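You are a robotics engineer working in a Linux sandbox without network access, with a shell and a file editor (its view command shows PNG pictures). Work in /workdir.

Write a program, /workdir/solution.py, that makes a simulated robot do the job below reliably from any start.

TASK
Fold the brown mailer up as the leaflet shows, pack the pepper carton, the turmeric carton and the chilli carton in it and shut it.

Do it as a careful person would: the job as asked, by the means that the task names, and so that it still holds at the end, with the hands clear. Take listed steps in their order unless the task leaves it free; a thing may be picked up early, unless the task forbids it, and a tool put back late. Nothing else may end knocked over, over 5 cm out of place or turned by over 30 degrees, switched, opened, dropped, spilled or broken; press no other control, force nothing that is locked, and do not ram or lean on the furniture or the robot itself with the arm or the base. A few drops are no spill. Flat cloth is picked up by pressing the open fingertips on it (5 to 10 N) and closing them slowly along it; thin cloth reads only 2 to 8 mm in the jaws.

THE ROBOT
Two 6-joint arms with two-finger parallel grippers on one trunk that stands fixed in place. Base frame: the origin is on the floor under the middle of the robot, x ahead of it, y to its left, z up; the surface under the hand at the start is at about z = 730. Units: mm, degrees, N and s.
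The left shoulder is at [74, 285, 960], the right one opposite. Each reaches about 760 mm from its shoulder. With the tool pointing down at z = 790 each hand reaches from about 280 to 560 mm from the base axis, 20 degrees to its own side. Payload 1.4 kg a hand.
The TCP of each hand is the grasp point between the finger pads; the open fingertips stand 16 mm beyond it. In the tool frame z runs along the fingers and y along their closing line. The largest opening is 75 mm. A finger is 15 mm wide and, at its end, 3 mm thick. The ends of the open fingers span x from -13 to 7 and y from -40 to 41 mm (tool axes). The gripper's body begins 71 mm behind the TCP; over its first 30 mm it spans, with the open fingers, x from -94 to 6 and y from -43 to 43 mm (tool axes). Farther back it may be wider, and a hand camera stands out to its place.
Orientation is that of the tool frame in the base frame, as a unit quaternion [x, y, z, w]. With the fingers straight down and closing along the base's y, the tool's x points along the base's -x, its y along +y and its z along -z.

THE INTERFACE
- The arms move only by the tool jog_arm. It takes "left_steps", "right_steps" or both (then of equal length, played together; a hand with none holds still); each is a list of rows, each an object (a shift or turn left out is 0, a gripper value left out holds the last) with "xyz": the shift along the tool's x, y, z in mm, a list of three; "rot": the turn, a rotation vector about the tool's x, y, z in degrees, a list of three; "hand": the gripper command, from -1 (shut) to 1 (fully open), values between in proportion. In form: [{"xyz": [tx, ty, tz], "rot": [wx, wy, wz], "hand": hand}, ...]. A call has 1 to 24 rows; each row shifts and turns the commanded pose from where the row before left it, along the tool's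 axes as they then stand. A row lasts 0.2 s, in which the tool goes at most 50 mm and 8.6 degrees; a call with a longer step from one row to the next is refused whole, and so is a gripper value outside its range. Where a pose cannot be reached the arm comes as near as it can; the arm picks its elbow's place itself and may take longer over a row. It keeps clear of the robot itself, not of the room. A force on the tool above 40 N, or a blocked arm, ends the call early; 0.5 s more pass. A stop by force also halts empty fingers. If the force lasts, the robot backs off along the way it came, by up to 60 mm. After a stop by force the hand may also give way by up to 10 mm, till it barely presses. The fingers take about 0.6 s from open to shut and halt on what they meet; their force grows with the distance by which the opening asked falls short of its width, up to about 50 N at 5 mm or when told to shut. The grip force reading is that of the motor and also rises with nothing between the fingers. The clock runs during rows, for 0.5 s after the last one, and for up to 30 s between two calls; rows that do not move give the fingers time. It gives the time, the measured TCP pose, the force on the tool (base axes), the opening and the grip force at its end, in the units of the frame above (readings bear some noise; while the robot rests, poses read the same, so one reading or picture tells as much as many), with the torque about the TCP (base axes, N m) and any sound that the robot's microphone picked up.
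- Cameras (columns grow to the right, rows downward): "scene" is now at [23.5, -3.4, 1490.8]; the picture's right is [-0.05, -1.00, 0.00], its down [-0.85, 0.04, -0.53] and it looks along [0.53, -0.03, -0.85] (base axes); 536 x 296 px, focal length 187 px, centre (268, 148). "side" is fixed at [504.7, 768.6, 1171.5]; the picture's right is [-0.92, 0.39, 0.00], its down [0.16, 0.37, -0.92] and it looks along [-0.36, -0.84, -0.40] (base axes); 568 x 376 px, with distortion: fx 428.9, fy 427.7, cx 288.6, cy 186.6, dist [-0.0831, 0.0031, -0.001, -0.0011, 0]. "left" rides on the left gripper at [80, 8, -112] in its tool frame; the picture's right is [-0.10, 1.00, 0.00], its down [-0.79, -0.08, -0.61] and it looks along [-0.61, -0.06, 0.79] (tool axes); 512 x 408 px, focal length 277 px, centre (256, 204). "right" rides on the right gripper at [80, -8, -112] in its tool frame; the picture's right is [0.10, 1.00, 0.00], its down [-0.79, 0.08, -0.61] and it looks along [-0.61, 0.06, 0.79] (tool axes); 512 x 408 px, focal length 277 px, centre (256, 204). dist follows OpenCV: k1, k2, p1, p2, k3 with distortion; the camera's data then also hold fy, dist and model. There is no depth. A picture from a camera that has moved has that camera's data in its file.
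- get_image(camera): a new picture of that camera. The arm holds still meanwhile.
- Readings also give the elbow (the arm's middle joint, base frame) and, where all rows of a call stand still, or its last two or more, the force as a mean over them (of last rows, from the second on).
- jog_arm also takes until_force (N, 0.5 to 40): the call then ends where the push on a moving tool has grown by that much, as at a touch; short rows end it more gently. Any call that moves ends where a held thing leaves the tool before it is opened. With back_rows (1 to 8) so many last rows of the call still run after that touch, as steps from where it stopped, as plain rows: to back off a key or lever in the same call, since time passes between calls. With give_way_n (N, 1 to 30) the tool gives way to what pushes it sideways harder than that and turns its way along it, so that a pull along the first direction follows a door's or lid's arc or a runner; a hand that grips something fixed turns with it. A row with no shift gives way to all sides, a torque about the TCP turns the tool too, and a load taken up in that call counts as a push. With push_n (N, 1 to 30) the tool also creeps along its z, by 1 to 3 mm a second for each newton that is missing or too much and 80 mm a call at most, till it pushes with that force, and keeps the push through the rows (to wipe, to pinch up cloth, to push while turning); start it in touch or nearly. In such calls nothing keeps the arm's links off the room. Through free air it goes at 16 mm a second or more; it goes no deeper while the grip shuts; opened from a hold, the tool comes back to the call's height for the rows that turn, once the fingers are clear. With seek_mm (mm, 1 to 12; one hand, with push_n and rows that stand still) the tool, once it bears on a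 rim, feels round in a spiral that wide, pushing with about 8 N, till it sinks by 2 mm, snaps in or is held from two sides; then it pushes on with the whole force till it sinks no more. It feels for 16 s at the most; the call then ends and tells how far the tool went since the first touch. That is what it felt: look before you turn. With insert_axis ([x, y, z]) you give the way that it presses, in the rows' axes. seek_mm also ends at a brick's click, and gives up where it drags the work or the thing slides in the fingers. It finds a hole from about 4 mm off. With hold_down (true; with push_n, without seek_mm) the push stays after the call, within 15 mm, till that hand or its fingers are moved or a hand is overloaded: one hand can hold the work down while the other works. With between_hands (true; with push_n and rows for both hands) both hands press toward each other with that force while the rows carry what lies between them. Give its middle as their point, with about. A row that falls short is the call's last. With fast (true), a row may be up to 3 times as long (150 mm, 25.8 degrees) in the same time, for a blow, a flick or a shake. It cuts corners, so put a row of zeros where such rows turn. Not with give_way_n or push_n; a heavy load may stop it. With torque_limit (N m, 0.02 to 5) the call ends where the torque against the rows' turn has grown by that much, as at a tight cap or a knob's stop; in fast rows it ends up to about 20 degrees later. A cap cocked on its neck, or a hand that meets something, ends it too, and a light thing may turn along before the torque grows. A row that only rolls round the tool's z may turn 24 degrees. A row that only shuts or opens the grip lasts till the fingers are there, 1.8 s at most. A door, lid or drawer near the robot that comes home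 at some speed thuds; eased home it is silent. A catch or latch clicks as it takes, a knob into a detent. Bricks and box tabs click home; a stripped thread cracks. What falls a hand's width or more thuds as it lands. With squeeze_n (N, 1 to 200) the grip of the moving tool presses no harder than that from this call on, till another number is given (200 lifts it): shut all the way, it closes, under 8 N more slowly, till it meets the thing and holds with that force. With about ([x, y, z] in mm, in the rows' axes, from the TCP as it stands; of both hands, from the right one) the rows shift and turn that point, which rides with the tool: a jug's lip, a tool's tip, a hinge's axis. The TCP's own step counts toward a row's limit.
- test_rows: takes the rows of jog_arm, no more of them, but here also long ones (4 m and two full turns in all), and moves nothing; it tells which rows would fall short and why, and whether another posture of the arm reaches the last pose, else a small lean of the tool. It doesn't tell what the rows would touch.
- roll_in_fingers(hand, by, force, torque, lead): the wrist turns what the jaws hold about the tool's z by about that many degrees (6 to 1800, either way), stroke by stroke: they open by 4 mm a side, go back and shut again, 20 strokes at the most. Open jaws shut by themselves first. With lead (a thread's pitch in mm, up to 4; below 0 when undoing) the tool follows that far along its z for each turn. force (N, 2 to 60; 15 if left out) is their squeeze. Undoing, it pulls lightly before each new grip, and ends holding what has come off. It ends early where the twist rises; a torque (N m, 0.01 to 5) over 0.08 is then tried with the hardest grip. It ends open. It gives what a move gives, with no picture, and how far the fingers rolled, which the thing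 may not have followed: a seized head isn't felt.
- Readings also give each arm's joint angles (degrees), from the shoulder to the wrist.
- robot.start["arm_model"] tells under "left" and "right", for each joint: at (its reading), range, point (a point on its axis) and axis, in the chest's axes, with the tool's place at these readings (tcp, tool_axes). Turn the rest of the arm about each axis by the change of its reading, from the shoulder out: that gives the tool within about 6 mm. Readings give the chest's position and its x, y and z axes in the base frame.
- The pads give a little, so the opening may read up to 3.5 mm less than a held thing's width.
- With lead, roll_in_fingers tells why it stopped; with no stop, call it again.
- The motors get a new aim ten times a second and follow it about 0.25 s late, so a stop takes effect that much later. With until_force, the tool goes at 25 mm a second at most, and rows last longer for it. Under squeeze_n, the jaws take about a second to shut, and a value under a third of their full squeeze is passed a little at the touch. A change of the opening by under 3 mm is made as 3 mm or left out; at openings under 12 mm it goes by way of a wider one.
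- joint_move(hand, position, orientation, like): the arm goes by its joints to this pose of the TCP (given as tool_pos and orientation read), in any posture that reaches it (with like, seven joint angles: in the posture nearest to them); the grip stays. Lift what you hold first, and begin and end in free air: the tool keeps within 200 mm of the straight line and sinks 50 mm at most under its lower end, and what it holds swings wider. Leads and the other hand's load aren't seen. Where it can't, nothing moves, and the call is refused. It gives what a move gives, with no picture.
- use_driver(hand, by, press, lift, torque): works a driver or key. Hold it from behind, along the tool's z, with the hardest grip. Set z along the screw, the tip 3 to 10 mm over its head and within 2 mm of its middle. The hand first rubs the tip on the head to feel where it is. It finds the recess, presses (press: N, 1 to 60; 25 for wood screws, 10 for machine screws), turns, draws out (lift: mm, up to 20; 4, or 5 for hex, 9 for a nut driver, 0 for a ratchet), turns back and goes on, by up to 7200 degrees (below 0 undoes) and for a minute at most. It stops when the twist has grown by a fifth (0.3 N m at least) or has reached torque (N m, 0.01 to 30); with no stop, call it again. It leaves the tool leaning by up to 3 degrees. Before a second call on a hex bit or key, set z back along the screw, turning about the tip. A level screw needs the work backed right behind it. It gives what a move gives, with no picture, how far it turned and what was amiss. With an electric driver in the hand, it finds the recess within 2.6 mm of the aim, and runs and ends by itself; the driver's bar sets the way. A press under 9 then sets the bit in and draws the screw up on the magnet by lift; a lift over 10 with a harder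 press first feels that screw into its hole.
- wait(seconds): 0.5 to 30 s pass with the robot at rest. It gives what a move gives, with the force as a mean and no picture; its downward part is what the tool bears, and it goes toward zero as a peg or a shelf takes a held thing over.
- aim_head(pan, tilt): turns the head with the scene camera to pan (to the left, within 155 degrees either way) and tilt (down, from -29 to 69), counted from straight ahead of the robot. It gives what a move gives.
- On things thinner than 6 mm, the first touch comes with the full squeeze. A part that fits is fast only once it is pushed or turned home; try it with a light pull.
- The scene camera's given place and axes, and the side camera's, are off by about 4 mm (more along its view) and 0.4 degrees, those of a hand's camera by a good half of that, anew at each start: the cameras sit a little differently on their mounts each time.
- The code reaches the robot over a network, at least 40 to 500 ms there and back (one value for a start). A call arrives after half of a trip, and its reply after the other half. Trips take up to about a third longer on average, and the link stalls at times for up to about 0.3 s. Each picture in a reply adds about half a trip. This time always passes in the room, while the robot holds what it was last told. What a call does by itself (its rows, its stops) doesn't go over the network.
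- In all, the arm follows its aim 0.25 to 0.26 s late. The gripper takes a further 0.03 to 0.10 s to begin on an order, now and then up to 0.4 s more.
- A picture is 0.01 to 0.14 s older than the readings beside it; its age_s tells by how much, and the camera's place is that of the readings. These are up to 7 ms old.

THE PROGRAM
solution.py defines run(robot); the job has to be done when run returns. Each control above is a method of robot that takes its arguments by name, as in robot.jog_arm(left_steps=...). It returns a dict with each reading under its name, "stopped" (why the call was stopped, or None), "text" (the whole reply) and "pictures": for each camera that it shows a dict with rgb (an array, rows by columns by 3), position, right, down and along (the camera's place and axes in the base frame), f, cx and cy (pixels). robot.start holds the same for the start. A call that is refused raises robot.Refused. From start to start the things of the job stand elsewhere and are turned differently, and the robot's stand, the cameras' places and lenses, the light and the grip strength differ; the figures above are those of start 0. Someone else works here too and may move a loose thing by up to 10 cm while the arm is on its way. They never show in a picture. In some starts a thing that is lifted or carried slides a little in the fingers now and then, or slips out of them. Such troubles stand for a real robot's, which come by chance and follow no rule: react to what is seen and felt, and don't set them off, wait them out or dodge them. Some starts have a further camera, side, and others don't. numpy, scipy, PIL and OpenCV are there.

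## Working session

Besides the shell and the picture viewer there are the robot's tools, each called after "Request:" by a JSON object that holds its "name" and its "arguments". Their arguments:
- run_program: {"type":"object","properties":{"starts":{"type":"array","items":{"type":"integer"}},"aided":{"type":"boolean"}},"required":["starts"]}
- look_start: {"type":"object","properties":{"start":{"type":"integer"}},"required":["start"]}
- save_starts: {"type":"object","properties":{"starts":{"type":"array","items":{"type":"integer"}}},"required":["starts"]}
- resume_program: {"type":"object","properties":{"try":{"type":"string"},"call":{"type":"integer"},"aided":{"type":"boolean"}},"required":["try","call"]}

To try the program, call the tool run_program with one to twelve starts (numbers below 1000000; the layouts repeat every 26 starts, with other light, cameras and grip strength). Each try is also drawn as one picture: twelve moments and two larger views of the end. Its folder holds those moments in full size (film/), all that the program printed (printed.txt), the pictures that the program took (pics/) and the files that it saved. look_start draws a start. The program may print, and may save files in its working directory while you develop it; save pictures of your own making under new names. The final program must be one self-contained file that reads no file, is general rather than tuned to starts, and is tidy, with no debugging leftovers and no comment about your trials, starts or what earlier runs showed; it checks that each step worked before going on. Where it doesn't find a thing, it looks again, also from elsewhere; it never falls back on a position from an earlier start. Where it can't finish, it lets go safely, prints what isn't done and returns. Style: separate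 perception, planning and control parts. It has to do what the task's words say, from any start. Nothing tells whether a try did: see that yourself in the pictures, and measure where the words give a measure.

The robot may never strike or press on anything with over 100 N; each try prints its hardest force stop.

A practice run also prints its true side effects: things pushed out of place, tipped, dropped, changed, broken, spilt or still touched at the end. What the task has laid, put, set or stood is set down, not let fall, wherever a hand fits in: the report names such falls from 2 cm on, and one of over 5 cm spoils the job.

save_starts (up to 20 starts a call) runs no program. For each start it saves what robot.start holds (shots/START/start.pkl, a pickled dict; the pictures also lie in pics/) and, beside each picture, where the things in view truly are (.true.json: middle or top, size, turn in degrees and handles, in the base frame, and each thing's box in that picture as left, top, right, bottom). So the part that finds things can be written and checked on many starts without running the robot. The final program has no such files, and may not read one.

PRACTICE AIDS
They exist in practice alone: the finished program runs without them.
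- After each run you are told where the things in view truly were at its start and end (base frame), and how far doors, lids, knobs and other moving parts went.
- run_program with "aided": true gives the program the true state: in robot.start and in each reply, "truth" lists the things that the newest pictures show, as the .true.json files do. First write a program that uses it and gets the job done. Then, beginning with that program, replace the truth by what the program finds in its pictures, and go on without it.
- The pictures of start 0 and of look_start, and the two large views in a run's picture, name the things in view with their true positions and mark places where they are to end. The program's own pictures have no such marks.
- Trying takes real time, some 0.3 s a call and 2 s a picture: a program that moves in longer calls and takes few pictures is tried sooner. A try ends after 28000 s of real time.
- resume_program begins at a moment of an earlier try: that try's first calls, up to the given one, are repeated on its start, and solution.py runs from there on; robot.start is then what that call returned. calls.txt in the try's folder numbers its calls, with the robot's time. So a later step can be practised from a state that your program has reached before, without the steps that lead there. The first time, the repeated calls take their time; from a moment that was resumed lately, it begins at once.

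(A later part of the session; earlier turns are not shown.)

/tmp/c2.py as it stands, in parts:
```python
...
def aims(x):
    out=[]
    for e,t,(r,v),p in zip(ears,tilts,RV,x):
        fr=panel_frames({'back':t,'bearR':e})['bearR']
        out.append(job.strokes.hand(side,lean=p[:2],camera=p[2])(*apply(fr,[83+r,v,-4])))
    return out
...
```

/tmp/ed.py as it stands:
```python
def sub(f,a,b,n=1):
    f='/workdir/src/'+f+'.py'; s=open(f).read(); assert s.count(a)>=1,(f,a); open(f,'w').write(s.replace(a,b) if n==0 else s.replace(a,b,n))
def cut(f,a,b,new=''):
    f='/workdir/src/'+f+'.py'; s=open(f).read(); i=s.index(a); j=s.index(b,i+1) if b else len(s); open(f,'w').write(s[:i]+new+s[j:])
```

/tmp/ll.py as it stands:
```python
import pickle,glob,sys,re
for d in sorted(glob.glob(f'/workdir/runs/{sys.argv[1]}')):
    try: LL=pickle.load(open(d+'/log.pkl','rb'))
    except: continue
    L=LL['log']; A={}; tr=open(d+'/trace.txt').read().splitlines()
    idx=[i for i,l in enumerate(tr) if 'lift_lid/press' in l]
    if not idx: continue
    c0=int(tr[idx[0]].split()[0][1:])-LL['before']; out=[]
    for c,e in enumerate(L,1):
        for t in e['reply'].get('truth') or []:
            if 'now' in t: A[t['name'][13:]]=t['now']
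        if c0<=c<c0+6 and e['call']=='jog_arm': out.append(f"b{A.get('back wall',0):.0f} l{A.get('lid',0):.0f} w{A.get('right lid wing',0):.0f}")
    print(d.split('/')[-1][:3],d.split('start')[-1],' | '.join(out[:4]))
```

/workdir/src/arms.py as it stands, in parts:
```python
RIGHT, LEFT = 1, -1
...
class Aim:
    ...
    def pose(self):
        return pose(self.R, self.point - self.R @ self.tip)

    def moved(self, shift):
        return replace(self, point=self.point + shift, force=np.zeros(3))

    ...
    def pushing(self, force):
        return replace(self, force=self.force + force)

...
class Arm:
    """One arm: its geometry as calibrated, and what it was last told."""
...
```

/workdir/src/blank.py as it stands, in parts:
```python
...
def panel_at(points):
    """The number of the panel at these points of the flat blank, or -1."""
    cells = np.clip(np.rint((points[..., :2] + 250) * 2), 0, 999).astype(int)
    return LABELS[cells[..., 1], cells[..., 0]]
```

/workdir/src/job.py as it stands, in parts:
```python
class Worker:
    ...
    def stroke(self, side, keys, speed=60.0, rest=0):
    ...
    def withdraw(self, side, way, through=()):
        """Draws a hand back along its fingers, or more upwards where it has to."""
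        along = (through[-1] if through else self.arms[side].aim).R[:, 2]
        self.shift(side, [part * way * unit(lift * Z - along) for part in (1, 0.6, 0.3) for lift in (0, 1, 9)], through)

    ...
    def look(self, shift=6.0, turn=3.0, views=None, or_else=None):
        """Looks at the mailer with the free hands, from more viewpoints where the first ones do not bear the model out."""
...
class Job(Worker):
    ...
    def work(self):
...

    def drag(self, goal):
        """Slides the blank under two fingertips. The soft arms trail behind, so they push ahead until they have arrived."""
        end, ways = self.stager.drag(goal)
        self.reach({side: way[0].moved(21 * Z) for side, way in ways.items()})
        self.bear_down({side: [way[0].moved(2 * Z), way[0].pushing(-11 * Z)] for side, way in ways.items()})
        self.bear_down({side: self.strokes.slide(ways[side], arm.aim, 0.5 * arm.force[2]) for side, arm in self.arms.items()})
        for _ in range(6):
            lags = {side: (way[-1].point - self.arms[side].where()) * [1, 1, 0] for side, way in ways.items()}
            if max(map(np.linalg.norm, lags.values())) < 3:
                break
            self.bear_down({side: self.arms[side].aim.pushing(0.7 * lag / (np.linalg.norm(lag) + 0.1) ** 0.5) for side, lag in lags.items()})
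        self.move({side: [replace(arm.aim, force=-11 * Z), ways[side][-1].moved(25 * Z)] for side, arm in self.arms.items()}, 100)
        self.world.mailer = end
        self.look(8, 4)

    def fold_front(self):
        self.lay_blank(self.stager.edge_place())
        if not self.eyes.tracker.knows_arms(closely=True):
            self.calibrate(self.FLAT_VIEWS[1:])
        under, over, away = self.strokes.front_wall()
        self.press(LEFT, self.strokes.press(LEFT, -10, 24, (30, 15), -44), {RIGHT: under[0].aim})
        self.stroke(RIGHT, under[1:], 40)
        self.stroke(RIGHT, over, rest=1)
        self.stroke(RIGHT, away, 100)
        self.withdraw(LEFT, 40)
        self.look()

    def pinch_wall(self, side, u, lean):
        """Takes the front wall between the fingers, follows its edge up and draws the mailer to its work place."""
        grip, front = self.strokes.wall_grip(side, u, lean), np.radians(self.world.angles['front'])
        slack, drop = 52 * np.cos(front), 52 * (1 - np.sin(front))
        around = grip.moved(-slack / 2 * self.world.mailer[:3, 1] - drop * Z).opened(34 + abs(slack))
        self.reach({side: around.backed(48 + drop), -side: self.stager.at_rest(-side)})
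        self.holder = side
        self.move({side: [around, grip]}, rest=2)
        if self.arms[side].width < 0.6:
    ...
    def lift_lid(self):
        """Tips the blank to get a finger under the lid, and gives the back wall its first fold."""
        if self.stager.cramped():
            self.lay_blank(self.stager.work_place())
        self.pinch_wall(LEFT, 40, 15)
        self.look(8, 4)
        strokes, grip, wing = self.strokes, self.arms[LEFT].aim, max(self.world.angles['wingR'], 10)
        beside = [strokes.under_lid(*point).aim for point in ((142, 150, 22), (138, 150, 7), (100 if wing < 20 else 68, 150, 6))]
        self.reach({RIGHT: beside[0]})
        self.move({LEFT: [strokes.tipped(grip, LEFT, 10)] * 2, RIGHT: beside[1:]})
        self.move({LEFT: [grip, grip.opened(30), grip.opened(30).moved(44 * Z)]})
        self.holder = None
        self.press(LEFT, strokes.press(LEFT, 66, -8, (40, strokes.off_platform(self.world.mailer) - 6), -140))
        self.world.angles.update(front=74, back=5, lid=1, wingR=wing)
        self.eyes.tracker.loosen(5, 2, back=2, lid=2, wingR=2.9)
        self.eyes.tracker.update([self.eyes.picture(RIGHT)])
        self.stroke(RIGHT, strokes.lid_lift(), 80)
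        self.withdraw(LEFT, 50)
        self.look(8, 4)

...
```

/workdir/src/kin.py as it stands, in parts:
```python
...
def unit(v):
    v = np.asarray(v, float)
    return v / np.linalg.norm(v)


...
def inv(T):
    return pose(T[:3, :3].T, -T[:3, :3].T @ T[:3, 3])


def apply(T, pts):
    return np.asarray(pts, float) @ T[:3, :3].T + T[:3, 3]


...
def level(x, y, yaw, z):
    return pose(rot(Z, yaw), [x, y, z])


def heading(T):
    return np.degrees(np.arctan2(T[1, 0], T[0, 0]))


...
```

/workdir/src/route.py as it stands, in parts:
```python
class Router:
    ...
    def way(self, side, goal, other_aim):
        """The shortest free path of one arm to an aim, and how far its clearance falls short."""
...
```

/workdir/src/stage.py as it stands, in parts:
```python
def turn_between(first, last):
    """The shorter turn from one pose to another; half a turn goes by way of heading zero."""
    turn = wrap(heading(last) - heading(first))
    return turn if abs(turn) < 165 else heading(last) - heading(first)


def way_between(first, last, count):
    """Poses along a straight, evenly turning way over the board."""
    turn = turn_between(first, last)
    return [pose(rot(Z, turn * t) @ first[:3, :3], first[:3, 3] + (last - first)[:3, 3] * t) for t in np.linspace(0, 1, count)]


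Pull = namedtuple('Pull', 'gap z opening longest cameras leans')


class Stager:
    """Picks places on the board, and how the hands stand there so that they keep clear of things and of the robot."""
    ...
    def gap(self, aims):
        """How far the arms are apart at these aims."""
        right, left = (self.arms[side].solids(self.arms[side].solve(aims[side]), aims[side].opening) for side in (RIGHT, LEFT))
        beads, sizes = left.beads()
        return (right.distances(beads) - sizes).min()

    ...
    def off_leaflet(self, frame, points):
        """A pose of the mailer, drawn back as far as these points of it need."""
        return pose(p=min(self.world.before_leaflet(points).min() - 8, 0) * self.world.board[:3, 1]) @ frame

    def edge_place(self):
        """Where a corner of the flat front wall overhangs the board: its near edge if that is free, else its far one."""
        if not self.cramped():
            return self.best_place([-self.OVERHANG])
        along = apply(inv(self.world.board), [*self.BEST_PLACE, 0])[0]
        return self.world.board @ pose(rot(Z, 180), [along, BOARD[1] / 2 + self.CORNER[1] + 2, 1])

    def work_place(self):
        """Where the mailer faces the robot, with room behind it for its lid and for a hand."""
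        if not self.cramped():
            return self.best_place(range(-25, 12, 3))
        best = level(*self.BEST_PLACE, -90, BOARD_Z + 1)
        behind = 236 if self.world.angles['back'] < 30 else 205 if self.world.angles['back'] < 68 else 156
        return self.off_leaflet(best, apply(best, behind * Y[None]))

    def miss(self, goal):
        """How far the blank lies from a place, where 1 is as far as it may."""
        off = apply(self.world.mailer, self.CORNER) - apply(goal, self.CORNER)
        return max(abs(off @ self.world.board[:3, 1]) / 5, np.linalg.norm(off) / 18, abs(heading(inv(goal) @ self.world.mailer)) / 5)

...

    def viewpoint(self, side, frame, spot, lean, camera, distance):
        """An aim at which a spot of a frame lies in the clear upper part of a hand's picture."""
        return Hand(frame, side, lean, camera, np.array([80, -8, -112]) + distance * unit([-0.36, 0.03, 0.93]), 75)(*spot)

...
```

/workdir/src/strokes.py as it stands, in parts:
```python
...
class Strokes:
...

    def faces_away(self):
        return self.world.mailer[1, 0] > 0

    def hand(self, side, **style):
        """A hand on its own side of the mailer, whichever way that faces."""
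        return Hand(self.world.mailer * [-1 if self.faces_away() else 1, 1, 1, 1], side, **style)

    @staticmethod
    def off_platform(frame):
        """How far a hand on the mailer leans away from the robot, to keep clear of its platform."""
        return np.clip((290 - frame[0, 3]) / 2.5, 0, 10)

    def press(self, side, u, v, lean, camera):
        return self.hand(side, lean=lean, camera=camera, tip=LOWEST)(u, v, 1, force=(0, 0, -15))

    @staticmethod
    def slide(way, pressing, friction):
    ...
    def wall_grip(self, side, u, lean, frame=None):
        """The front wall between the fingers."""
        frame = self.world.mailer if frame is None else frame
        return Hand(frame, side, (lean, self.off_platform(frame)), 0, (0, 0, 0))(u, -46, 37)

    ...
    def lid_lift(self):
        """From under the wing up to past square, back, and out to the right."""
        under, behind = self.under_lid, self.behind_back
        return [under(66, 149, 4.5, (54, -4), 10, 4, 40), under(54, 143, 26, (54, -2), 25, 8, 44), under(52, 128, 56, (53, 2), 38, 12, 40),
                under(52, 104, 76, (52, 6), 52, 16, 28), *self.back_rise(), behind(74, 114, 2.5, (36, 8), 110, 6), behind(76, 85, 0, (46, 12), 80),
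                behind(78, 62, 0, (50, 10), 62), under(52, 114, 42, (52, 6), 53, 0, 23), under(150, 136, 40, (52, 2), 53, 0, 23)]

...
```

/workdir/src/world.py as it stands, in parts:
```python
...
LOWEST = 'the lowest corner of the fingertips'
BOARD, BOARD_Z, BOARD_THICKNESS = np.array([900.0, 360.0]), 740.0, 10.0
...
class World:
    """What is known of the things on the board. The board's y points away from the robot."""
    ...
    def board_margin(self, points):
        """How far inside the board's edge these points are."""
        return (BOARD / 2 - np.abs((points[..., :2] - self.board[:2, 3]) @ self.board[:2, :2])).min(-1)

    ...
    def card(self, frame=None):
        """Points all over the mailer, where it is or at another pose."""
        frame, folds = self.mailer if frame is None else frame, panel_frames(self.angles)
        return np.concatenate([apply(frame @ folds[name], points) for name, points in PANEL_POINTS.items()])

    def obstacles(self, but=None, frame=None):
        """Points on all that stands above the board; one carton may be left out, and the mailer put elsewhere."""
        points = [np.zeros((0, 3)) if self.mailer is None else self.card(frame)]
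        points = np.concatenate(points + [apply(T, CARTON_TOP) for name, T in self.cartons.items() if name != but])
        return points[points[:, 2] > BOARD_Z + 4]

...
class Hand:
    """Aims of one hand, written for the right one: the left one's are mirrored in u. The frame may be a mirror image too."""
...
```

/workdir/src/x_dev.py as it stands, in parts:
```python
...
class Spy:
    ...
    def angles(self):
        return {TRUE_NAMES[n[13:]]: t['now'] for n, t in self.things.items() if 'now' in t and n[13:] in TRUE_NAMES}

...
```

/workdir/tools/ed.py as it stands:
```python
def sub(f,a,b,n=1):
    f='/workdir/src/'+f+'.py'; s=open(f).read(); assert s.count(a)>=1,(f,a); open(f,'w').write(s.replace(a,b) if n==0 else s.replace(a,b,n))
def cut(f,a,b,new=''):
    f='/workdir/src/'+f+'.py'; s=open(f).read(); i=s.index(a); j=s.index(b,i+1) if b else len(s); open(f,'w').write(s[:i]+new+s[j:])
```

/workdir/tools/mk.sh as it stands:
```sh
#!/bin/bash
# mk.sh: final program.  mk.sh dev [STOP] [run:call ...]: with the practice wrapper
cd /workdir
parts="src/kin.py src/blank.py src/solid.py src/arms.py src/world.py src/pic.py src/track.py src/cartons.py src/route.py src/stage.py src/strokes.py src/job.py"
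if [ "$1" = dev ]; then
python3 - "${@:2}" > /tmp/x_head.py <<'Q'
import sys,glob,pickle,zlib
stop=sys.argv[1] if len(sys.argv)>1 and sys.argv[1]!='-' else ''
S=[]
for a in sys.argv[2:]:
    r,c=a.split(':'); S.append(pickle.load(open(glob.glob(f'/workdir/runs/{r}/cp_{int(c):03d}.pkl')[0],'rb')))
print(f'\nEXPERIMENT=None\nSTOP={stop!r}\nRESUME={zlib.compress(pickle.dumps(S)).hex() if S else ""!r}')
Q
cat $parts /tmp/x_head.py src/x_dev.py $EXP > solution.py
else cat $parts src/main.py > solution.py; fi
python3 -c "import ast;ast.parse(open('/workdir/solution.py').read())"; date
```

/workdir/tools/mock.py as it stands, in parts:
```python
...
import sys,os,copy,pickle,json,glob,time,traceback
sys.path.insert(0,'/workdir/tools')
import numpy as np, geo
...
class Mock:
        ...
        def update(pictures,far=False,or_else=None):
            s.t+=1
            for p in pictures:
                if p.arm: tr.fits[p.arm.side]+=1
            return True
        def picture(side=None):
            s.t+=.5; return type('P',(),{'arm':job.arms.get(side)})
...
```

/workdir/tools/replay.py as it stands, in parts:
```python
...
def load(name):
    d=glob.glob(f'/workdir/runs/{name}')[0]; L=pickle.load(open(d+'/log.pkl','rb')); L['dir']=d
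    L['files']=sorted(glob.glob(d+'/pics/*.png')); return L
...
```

```bash
cd /workdir; python3 /tmp/ll.py '05[3-7]*' | paste - - 
```

```text
053 54 b6 l2 w11 | b110 l4 w23 | b49 l4 w23 | b49 l4 w23	053 57 b6 l2 w12 | b110 l4 w23 | b49 l1 w23 | b48 l1 w23
053 58 b5 l2 w10 | b107 l4 w23 | b48 l1 w23 | b47 l1 w23	053 59 b5 l2 w11 | b106 l4 w23 | b48 l4 w23 | b47 l4 w23
053 60 b6 l2 w10 | b103 l4 w22 | b47 l1 w22 | b46 l1 w22	053 62 b5 l1 w10 | b104 l4 w22 | b47 l4 w22 | b46 l4 w22
053 65 b4 l1 w9 | b106 l4 w22 | b49 l4 w22 | b48 l4 w22	053 66 b4 l2 w10 | b108 l4 w23 | b49 l4 w23 | b48 l4 w23
053 70 b5 l1 w9 | b104 l4 w23 | b48 l4 w23 | b47 l1 w23	053 72 b6 l2 w11 | b108 l3 w22 | b48 l3 w22 | b47 l1 w22
053 74 b5 l2 w10 | b103 l5 w22 | b46 l1 w22 | b45 l1 w22	053 76 b6 l2 w11 | b109 l4 w23 | b49 l4 w23 | b48 l4 w23
054 103 b4 l1 w9 | b103 l4 w22 | b47 l4 w22 | b45 l4 w22	054 79 b4 l1 w8 | b103 l5 w22 | b46 l5 w22 | b46 l5 w22
054 81 b5 l2 w11 | b105 l4 w22 | b47 l4 w22 | b46 l4 w22	054 82 b5 l2 w10 | b0 l2 w10 | b0 l2 w44 | b0 l2 w44
054 87 b6 l2 w10 | b98 l3 w22 | b46 l3 w22 | b45 l1 w22	054 89 b6 l2 w11 | b110 l4 w23 | b49 l1 w23 | b48 l1 w23
054 90 b6 l2 w12 | b0 l2 w12 | b0 l2 w41 | b0 l2 w41	054 93 b5 l2 w11 | b111 l4 w23 | b49 l4 w23 | b48 l4 w23
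054 94 b5 l2 w10 | b106 l4 w22 | b48 l4 w22 | b47 l4 w22	054 95 b5 l2 w10 | b111 l4 w23 | b50 l4 w23 | b48 l4 w23
054 97 b5 l2 w11 | b106 l4 w23 | b47 l4 w23 | b47 l4 w23	054 99 b4 l1 w8 | b103 l4 w23 | b46 l4 w23 | b45 l4 w23
055 106 b5 l2 w11 | b105 l4 w22 | b47 l4 w22 | b46 l4 w22	055 110 b4 l1 w9 | b103 l4 w22 | b46 l1 w22 | b46 l1 w22
055 113 b5 l2 w10 | b103 l4 w22 | b48 l1 w22 | b46 l1 w22	055 116 b6 l2 w12 | b103 l4 w22 | b47 l4 w22 | b46 l4 w22
055 118 b5 l2 w9 | b106 l4 w22 | b48 l4 w22 | b47 l4 w22	055 122 b5 l2 w11 | b106 l4 w22 | b48 l4 w22 | b47 l1 w22
055 124 b6 l2 w11 | b104 l4 w22 | b47 l4 w22 | b46 l1 w22	055 126 b6 l2 w12 | b110 l3 w23 | b49 l3 w23 | b48 l1 w23
055 75 b6 l2 w12 | b106 l4 w22 | b48 l4 w22 | b47 l4 w22	056 108 b5 l1 w10 | b112 l3 w22 | b50 l3 w22 | b50 l3 w22
056 118 b4 l1 w9 | b105 l4 w22 | b47 l4 w22 | b46 l4 w22	056 131 b6 l2 w10 | b105 l4 w22 | b47 l4 w22 | b46 l4 w22
056 133 b5 l2 w12 | b107 l4 w24 | b49 l1 w24 | b48 l1 w24	056 134 b5 l2 w10 | b110 l3 w22 | b50 l3 w22 | b49 l3 w22
056 137 b5 l1 w10 | b106 l4 w23 | b47 l4 w23 | b46 l4 w23	056 141 b6 l2 w10 | b106 l4 w23 | b48 l4 w23 | b48 l4 w23
056 143 b4 l1 w9 | b106 l4 w22 | b48 l4 w22 | b47 l4 w22	056 149 b4 l2 w9 | b105 l4 w22 | b48 l4 w22 | b47 l4 w22
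056 154 b5 l2 w10 | b105 l4 w22 | b47 l4 w22 | b46 l4 w22	057 159 b5 l2 w10 | b106 l4 w22 | b48 l4 w22 | b47 l4 w22
057 161 b6 l2 w10 | b105 l4 w23 | b48 l1 w23 | b47 l1 w23	057 164 b6 l2 w11 | b105 l5 w23 | b47 l1 w23 | b46 l1 w23
057 166 b6 l2 w12 | b110 l4 w23 | b50 l4 w23 | b48 l4 w23	057 171 b5 l1 w10 | b106 l4 w23 | b48 l4 w23 | b47 l4 w23
057 172 b5 l1 w11 | b106 l4 w22 | b48 l4 w22 | b48 l4 w22	057 173 b5 l1 w10 | b108 l4 w22 | b50 l4 w22 | b48 l4 w22
057 175 b6 l2 w12 | b107 l5 w23 | b49 l5 w23 | b47 l5 w23	057 177 b4 l2 w9 | b105 l4 w22 | b47 l4 w22 | b47 l4 w22
057 179 b6 l2 w11 | b104 l4 w22 | b48 l4 w22 | b47 l4 w22	057 208 b6 l2 w12 | b48 l96 w23 | b21 l96 w23 | b20 l47 w23
```

```bash
cd /workdir; python3 - <<'E'
import sys; sys.path.insert(0,'/workdir/tools')
from ed import *
cut('stage',"""    def drag(self, goal):""","""    def viewpoint(""",'''    def drag(self, goal):
        """The way of the blank in one stroke towards a goal, and of the two fingertips that press on it."""
        first, turn = self.world.mailer, turn_between(self.world.mailer, goal)
        pivot = pose(p=[0, 60, 0])
        strokes = int(np.ceil(abs(turn) / 50 + 1e-6))
        frames = [F @ inv(pivot) for F in way_between(first @ pivot, goal @ pivot, 6 * strokes + 1)[:7]]
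        frames = [first] + [self.off_leaflet(F, self.world.card(F)) for F in frames[1:]]
        things, best = [self.world.obstacles(frame=frames[k]) for k in (0, -1)], (-np.inf, None)
        for merit, ways in self.drag_options(frames):
            if merit + 12 <= best[0]:
                break
            best = max(best, (merit + min(self.drag_room(ways, things), 12), ways), key=lambda option: option[0])
        return frames[-1], best[1]

    def drag_options(self, frames):
        """The ways of two fingertips that ride on the blank, with their merits: those far apart and upright come first."""
        ring = 12 * np.array([(np.cos(a), np.sin(a), 0) for a in np.arange(8) * np.pi / 4])
        merit = lambda v, half, left, ahead, style: 0.06 * half - 0.01 * (v + abs(left)) - 0.03 * ahead - 0.1 * style[0] - 0.002 * style[1]
        choices = product((0, 30, 60, 100, 140), (110, 90, 70), (0, 25, 50), (0, 40), ((7, -70), (7, -40), (20, -70)))
        for choice in sorted(choices, key=lambda choice: -merit(*choice)):
            v, half, left, ahead, (lean, camera) = choice
            spots = {s: v * Y + [ahead, left - s * half, 0] @ frames[3][:3, :3] for s in self.arms}
            if all((panel_at(spot + ring) >= 0).all() for spot in spots.values()):
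                places = {s: [level(*apply(F, spot)[:2], -90, BOARD_Z + 1) for F in frames] for s, spot in spots.items()}
                yield merit(*choice), {s: [Hand(F, s, (lean, off_platform(F) - 6), camera, LOWEST)(0, 0, 1) for F in way] for s, way in places.items()}

    def drag_room(self, ways, things):
        """The least clearance of the hands on their ways, also when they push ahead."""
        ends = [{s: way[k] for s, way in ways.items()} for k in (0, -1)]
        pushes = [{s: way[k].pushing(6 * unit(way[k].point - way[k - 1].point + 1e-6 * Z)) for s, way in ways.items()} for k in (1, 3, -1)]
        room = [min(self.room(s, aim, near), self.world.board_margin(aim.point) - 14) for end, near in zip(ends, things) for s, aim in end.items()]
        room += [self.room(s, aim.moved(4 * aim.force)) for aims in pushes for s, aim in aims.items()]
        return min(room + [self.gap(aims) - 12 for aims in ends + pushes])

''')
cut('strokes',"""    @staticmethod
    def off_platform""","    def press(self","")
sub('strokes',"self.off_platform(frame)","off_platform(frame)")
sub('job',"strokes.off_platform(","off_platform(")
sub('stage','''

Pull = namedtuple''','''

def off_platform(frame):
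    """How far a hand that works at a place leans away from the robot, to keep clear of its platform."""
    return np.clip((290 - frame[0, 3]) / 2.5, 0, 14)


Pull = namedtuple''')
E
cat > /tmp/g.py <<'E'
from replay import *
import pickle,time
start=pickle.load(open('/workdir/shots/0/start.pkl','rb'))
arms={s:Arm(s,start) for s in (RIGHT,LEFT)}
rng=np.random.default_rng(int(sys.argv[1]))
for trial in range(4):
  w=World(); dx=rng.uniform(-9,5); w.board=level(305+dx,-30,-90,740); S=Stager(arms,w); w.mailer=level(237+dx,-30,-90,741)
  for front in (0,72):
    w.angles['front']=front; goal=S.work_place() if front else S.edge_place(); out=''
    for n in range(8):
        if S.miss(goal)<1: break
        t=time.time(); end,ways=S.drag(goal); dt=time.time()-t
        things=[w.obstacles(frame=F) for F in (w.mailer,end)]
        sp={s:apply(inv(w.mailer),way[0].point)[:2].round().astype(int).tolist() for s,way in ways.items()}
        out+=f' [{heading(w.mailer):.0f} r{S.drag_room(ways,things):.0f} {sp[RIGHT]}{sp[LEFT]} {dt:.1f}s]'.replace(', ',',')
        w.mailer=way_between(w.mailer,end,101)[int(rng.uniform(70,100)) if n<4 else 100]
    print(out)
E
tools/mk.sh; (tools/py /tmp/g.py 1 >/tmp/m1.txt 2>&1 & tools/py /tmp/g.py 2 >/tmp/m2.txt 2>&1; wait); cat /tmp/m1.txt /tmp/m2.txt
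```

```text
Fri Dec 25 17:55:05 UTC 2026
 [-90 r28 [102,58][-102,142] 0.1s] [-46 r13 [34,-78][-53,124] 0.1s] [-12 r17 [-5,-60][13,159] 0.1s] [21 r14 [-68,-56][68,116] 0.0s] [48 r25 [-103,-9][103,69] 0.0s]
 [90 r10 [-102,-12][102,72] 0.5s] [53 r17 [-29,-22][78,170] 0.3s] [8 r13 [17,-28][-45,184] 0.2s] [-32 r28 [80,-16][-80,136] 0.1s] [-57 r23 [105,-1][-105,61] 0.1s]
 [-90 r25 [102,58][-102,142] 0.1s] [-49 r17 [47,-69][-47,129] 0.0s] [-9 r18 [-23,-82][37,130] 0.0s] [30 r25 [-78,-78][78,78] 0.0s] [58 r21 [-106,-30][106,30] 0.0s]
 [90 r10 [-102,-12][102,72] 0.3s] [54 r18 [-30,-22][81,168] 0.2s] [14 r14 [4,-25][-7,195] 0.1s] [-11 r21 [31,-21][-82,167] 0.1s] [-44 r13 [101,-13][-101,73] 0.1s]
 [-90 r25 [102,58][-102,142] 0.1s] [-55 r15 [57,-64][-57,124] 0.1s] [-11 r16 [-12,-79][12,139] 0.0s] [15 r20 [-48,-70][76,112] 0.0s] [47 r12 [-102,-41][102,41] 0.0s]
 [90 r10 [-102,-12][102,72] 0.3s] [45 r14 [-23,-25][62,177] 0.2s] [1 r16 [22,-26][-59,179] 0.2s] [-40 r14 [100,-16][-100,76] 0.1s] [-83 r15 [110,-7][-110,7] 0.0s]
 [-90 r25 [102,58][-102,142] 0.1s] [-57 r15 [59,-63][-59,123] 0.1s] [-8 r20 [-24,-82][38,130] 0.0s] [33 r33 [-81,-74][81,74] 0.0s] [54 r18 [-105,-34][105,34] 0.0s]
 [90 r10 [-102,-12][102,72] 0.3s] [50 r16 [-27,-23][73,173] 0.2s] [7 r13 [18,-27][-48,183] 0.2s] [-36 r27 [83,-12][-83,132] 0.1s] [-62 r14 [82,-21][-131,33] 0.1s]
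 [-90 r25 [102,58][-102,142] 0.1s] [-55 r16 [56,-65][-56,125] 0.1s] [-9 r19 [-23,-82][36,130] 0.1s] [26 r25 [-74,-81][74,81] 0.0s] [54 r18 [-105,-34][105,34] 0.0s]
 [90 r10 [-102,-12][102,72] 0.4s] [49 r16 [-26,-24][70,174] 0.2s] [14 r14 [5,-25][-7,195] 0.2s] [-10 r22 [30,-22][-81,168] 0.2s] [-41 r15 [100,-15][-100,75] 0.1s]
 [-90 r30 [102,58][-102,142] 0.1s] [-51 r20 [51,-67][-51,127] 0.1s] [-16 r16 [-1,-60][4,160] 0.0s] [13 r21 [-45,-72][72,115] 0.0s] [47 r13 [-103,-40][103,40] 0.0s]
 [90 r10 [-102,-12][102,72] 0.4s] [53 r17 [-29,-22][78,170] 0.2s] [11 r15 [8,-25][-13,194] 0.2s] [-22 r22 [70,-25][-70,145] 0.1s] [-53 r23 [104,-5][-104,65] 0.1s]
 [-90 r26 [102,58][-102,142] 0.1s] [-56 r17 [58,-63][-58,123] 0.1s] [-17 r15 [-1,-60][2,160] 0.1s] [13 r20 [-45,-72][72,114] 0.0s] [50 r15 [-103,-38][103,38] 0.0s]
 [90 r10 [-102,-12][102,72] 0.3s] [48 r15 [-25,-24][68,175] 0.2s] [12 r15 [8,-25][-12,194] 0.2s] [-21 r21 [68,-26][-68,146] 0.1s] [-50 r21 [103,-8][-103,68] 0.1s]
 [-90 r30 [102,58][-102,142] 0.1s] [-57 r21 [59,-63][-59,123] 0.1s] [-21 r15 [3,-60][-8,160] 0.1s] [7 r13 [-39,-75][63,120] 0.0s] [47 r12 [-102,-41][102,41] 0.0s]
 [90 r10 [-102,-12][102,72] 0.4s] [50 r16 [-27,-24][71,173] 0.2s] [5 r13 [19,-27][-51,182] 0.2s] [-37 r27 [85,-10][-85,130] 0.1s] [-59 r27 [117,9][-95,68] 0.1s]
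```

```bash
cd /workdir; cat > tools/mkcp.py <<'E'
# mkcp.py RUN LOOK CALL: a checkpoint from the state before a look
import pickle,sys
run,k,c=sys.argv[1],int(sys.argv[2]),int(sys.argv[3])
L=pickle.load(open(f'/workdir/runs/{run}/log.pkl','rb')); look=L['looks'][k]
key=[e['reply']['left_tool_pos'] for e in L['log'][:c-L['before']] if 'left_tool_pos' in e['reply']][-1]
pickle.dump(dict(look['state'],things=look['things'],calls=c,model=L['start']['arm_model'],key=key),open(f'/workdir/runs/{run}/cp_{c:03d}.pkl','wb'))
E
python3 tools/mkcp.py 057_start208 22 190; sed -n 188,194p runs/057_start208/calls.txt | cut -c1-100
cat > /tmp/e3.py <<'E'
def EXPERIMENT(job):
    job.eyes.tracker.update([job.eyes.picture(RIGHT)])
    keys=job.strokes.lid_lift()
    for k,key in enumerate(keys[:8]):
        job.stroke(RIGHT,[key],80)
        job.robot.get_image(camera='scene')
        if 'side' in job.robot.start['pictures']: job.robot.get_image(camera='side')
        job.robot.get_image(camera='left')
        print(k,{n:round(a) for n,a in job.spy.angles().items() if abs(a)>2}, job.arms[RIGHT].force, job.arms[LEFT].force)
    job.stroke(RIGHT,keys[8:],80)
    job.withdraw(LEFT,50)
    job.look(8,4)
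    if job.world.angles['back']>35: job.work()
E
EXP=/tmp/e3.py tools/mk.sh dev - 057_start208:190
```

```text
188 283.5 s jog_arm
189 289.1 s jog_arm
190 290.7 s jog_arm
191 290.7 s get_image
192 294.7 s jog_arm
193 298.4 s jog_arm
194 299.6 s jog_arm
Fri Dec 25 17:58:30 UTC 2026
```

Request:
{"name": "resume_program", "arguments": {"try": "057_start208", "call": 190, "aided": true}}

```text
start 208: the program ran to its end; ended at 309 s after 30 calls; force stops 0; side effects: none; picture: runs/058_start208/film.png
truly, at the start (base frame, mm): brown mailer middle [237.0, -30.0, 741.0], turned -90.0 degrees; pepper carton middle [276.0, 310.0, 748.0], turned -164.0 degrees; brown mailer inside top [241.0, -30.0, 742.0], turned -90.0 degrees; turmeric carton middle [217.0, -333.0, 748.0], turned -117.0 degrees; chilli carton middle [354.0, -392.0, 748.0], turned 95.0 degrees; brown mailer left back ear middle [307.0, 73.0, 741.0], turned to 0.0 degrees (shut 90.0, open 0.0); brown mailer left outer wall middle [237.0, 82.0, 741.0], turned to 0.0 degrees (shut 90.0, open 0.0); brown mailer left wall top middle [237.0, 110.0, 741.0], turned to -0.0 degrees (shut 90.0, open 0.0); brown mailer left inner wall middle [237.0, 138.0, 741.0], turned to -0.0 degrees (shut 90.0, open 0.0); brown mailer right inner wall middle [237.0, -198.0, 741.0], turned to -0.0 degrees (shut 90.0, open 0.0); brown mailer back wall middle [309.0, -30.0, 741.0], turned to -0.0 degrees (shut 90.0, open 0.0); sample parcel work board middle [305.0, -30.0, 735.0], turned -90.0 degrees; brown mailer left front ear middle [167.0, 73.0, 741.0], turned to -0.0 degrees (shut 90.0, open 0.0); brown mailer left lid wing middle [381.0, 66.0, 741.0], turned to 0.0 degrees (shut 90.0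, open 0.0); brown mailer right wall top middle [237.0, -170.0, 741.0], turned to -0.0 degrees (shut 90.0, open 0.0); brown mailer right back ear middle [307.0, -133.0, 741.0], turned to 0.0 degrees (shut 90.0, open 0.0)
truly, at the end (base frame, mm): brown mailer middle [261.0, 14.0, 741.0], turned -91.0 degrees; pepper carton middle [361.0, 326.0, 748.0], turned -170.0 degrees; brown mailer inside top [265.0, 14.0, 742.0], turned -91.0 degrees; turmeric carton middle [217.0, -333.0, 748.0], turned -117.0 degrees; chilli carton middle [354.0, -392.0, 748.0], turned 95.0 degrees; brown mailer right lid wing middle [358.0, -82.0, 816.0], turned to 24.6 degrees (shut 90.0, open 0.0); brown mailer left front ear middle [208.0, 117.0, 764.0], turned to -1.1 degrees (shut 90.0, open 0.0); brown mailer right front ear middle [206.0, -89.0, 764.0], turned to -0.2 degrees (shut 90.0, open 0.0); brown mailer left lid wing middle [375.0, 107.0, 810.0], turned to -24.8 degrees (shut 90.0, open 0.0); brown mailer tuck flap middle [391.0, 12.0, 875.0], turned to 0.0 degrees (shut 90.0, open 0.0); brown mailer left outer wall middle [262.0, 126.0, 741.0], turned to 0.0 degrees (shut 90.0, open 0.0); brown mailer right outer wall middle [260.0, -98.0, 741.0], turned to 0.0 degrees (shut 90.0, open 0.0); brown mailer front wall middle [207.0, 14.0, 765.0], turned to 71.5 degrees (shut 90.0, open 0.0); brown mailer right wall top middle [259.0, -127.0, 741.0], turned to 0.1 degrees (shut 90.0, open 0.0); brown mailer left wall top middle [262.0, 154.0, 741.0], turned to -0.1 degrees (shut 90.0, open 0.0); brown mailer left back ear middle [328.0, 116.0, 754.0], turned to -1.4 degrees (shut 90.0, open 0.0)
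truly, parts that move: brown mailer left back ear turns from 90 (shut) to 0 (open) degrees: 0 at the start, -12.5 to 1.5 on the way, -1.4 at the end; brown mailer left outer wall turns from 90 (shut) to 0 (open) degrees: 0 at the start, 0 to 5.2 on the way, 0 at the end; brown mailer left wall top turns from 90 (shut) to 0 (open) degrees: -0 at the start, -0.1 to 6 on the way, -0.1 at the end; brown mailer left inner wall turns from 90 (shut) to 0 (open) degrees: -0 at the start, -0 to 0.7 on the way, 0 at the end; brown mailer right inner wall turns from 90 (shut) to 0 (open) degrees: -0 at the start, -0 to 0.1 on the way, 0.1 at the end; brown mailer back wall turns from 90 (shut) to 0 (open) degrees: -0 at the start, -0.2 to 80.5 on the way, 34.6 at the end; brown mailer left front ear turns from 90 (shut) to 0 (open) degrees: -0 at the start, -9.7 to 0.1 on the way, -1.1 at the end; brown mailer left lid wing turns from 90 (shut) to 0 (open) degrees: 0 at the start, -55.1 to 0.3 on the way, -24.8 at the end
0 {'wingR': 50, 'front': 72} [ 0.8 -2.5 -0.3] [0.6 3.7 9.7]
1 {'back': 12, 'wingR': 51, 'lid': 3, 'front': 72} [ 3.5 -2.2 -3.8] [ 0.3  3.4 12.4]
2 {'outerL': 2, 'back': 32, 'wingR': 48, 'lid': 4, 'front': 72} [ 3.2 -2.6 -3.8] [ 0.4  6.6 14. ]
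3 {'outerL': 5, 'back': 37, 'wingR': 36, 'lid': 20, 'front': 72} [ 1.7 -4.4 -2.6] [-1.6  7.1 17.5]
4 {'back': 41, 'wingR': 25, 'lid': 62, 'front': 72} [-0.7 -1.4  1.7] [-0.1  2.5 10.4]
5 {'bearL': -5, 'back': 58, 'wingL': -5, 'wingR': 25, 'lid': 62, 'front': 72} [ 4.4  0.8 -0.6] [-0.1  1.   9.9]
6 {'bearL': -8, 'back': 71, 'wingL': -28, 'wingR': 25, 'lid': 66, 'front': 72} [ 6.1 -0.8  2. ] [-0.3  2.  11.7]
7 {'bearL': -12, 'back': 80, 'wingL': -55, 'wingR': 25, 'lid': 70, 'front': 72} [ 2.4 -1.7  4. ] [-1.9  2.2 10.3]
ALL DONE 308.8
```

```bash
cd /workdir; ls runs | tail -5; ls runs/058_start208 runs/058_start208/pics | head -80; wc -l src/*.py; cat /tmp/e3.py
```

```text
057_start177
057_start179
057_start182
057_start208
058_start208
runs/058_start208:
calls.txt
film
film.png
log.pkl
pics
printed.txt
solution.py
trace.txt

runs/058_start208/pics:
226_right.json
226_right.png
228_scene.json
228_scene.png
229_left.json
229_left.png
231_scene.json
231_scene.png
232_left.json
232_left.png
234_scene.json
234_scene.png
235_left.json
235_left.png
237_scene.json
237_scene.png
238_left.json
238_left.png
240_scene.json
240_scene.png
241_left.json
241_left.png
243_scene.json
243_scene.png
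244_left.json
244_left.png
246_scene.json
246_scene.png
247_left.json
247_left.png
249_scene.json
249_scene.png
250_left.json
250_left.png
254_right.json
254_right.png
255_left.json
255_left.png
   232 src/arms.py
    58 src/blank.py
   108 src/cartons.py
   607 src/job.py
   151 src/kin.py
     9 src/main.py
   123 src/pic.py
    99 src/route.py
    71 src/solid.py
   249 src/stage.py
   202 src/strokes.py
   368 src/track.py
   108 src/world.py
   188 src/x_dev.py
  2573 total
def EXPERIMENT(job):
    job.eyes.tracker.update([job.eyes.picture(RIGHT)])
    keys=job.strokes.lid_lift()
    for k,key in enumerate(keys[:8]):
        job.stroke(RIGHT,[key],80)
        job.robot.get_image(camera='scene')
        if 'side' in job.robot.start['pictures']: job.robot.get_image(camera='side')
        job.robot.get_image(camera='left')
        print(k,{n:round(a) for n,a in job.spy.angles().items() if abs(a)>2}, job.arms[RIGHT].force, job.arms[LEFT].force)
    job.stroke(RIGHT,keys[8:],80)
    job.withdraw(LEFT,50)
    job.look(8,4)
    if job.world.angles['back']>35: job.work()
```

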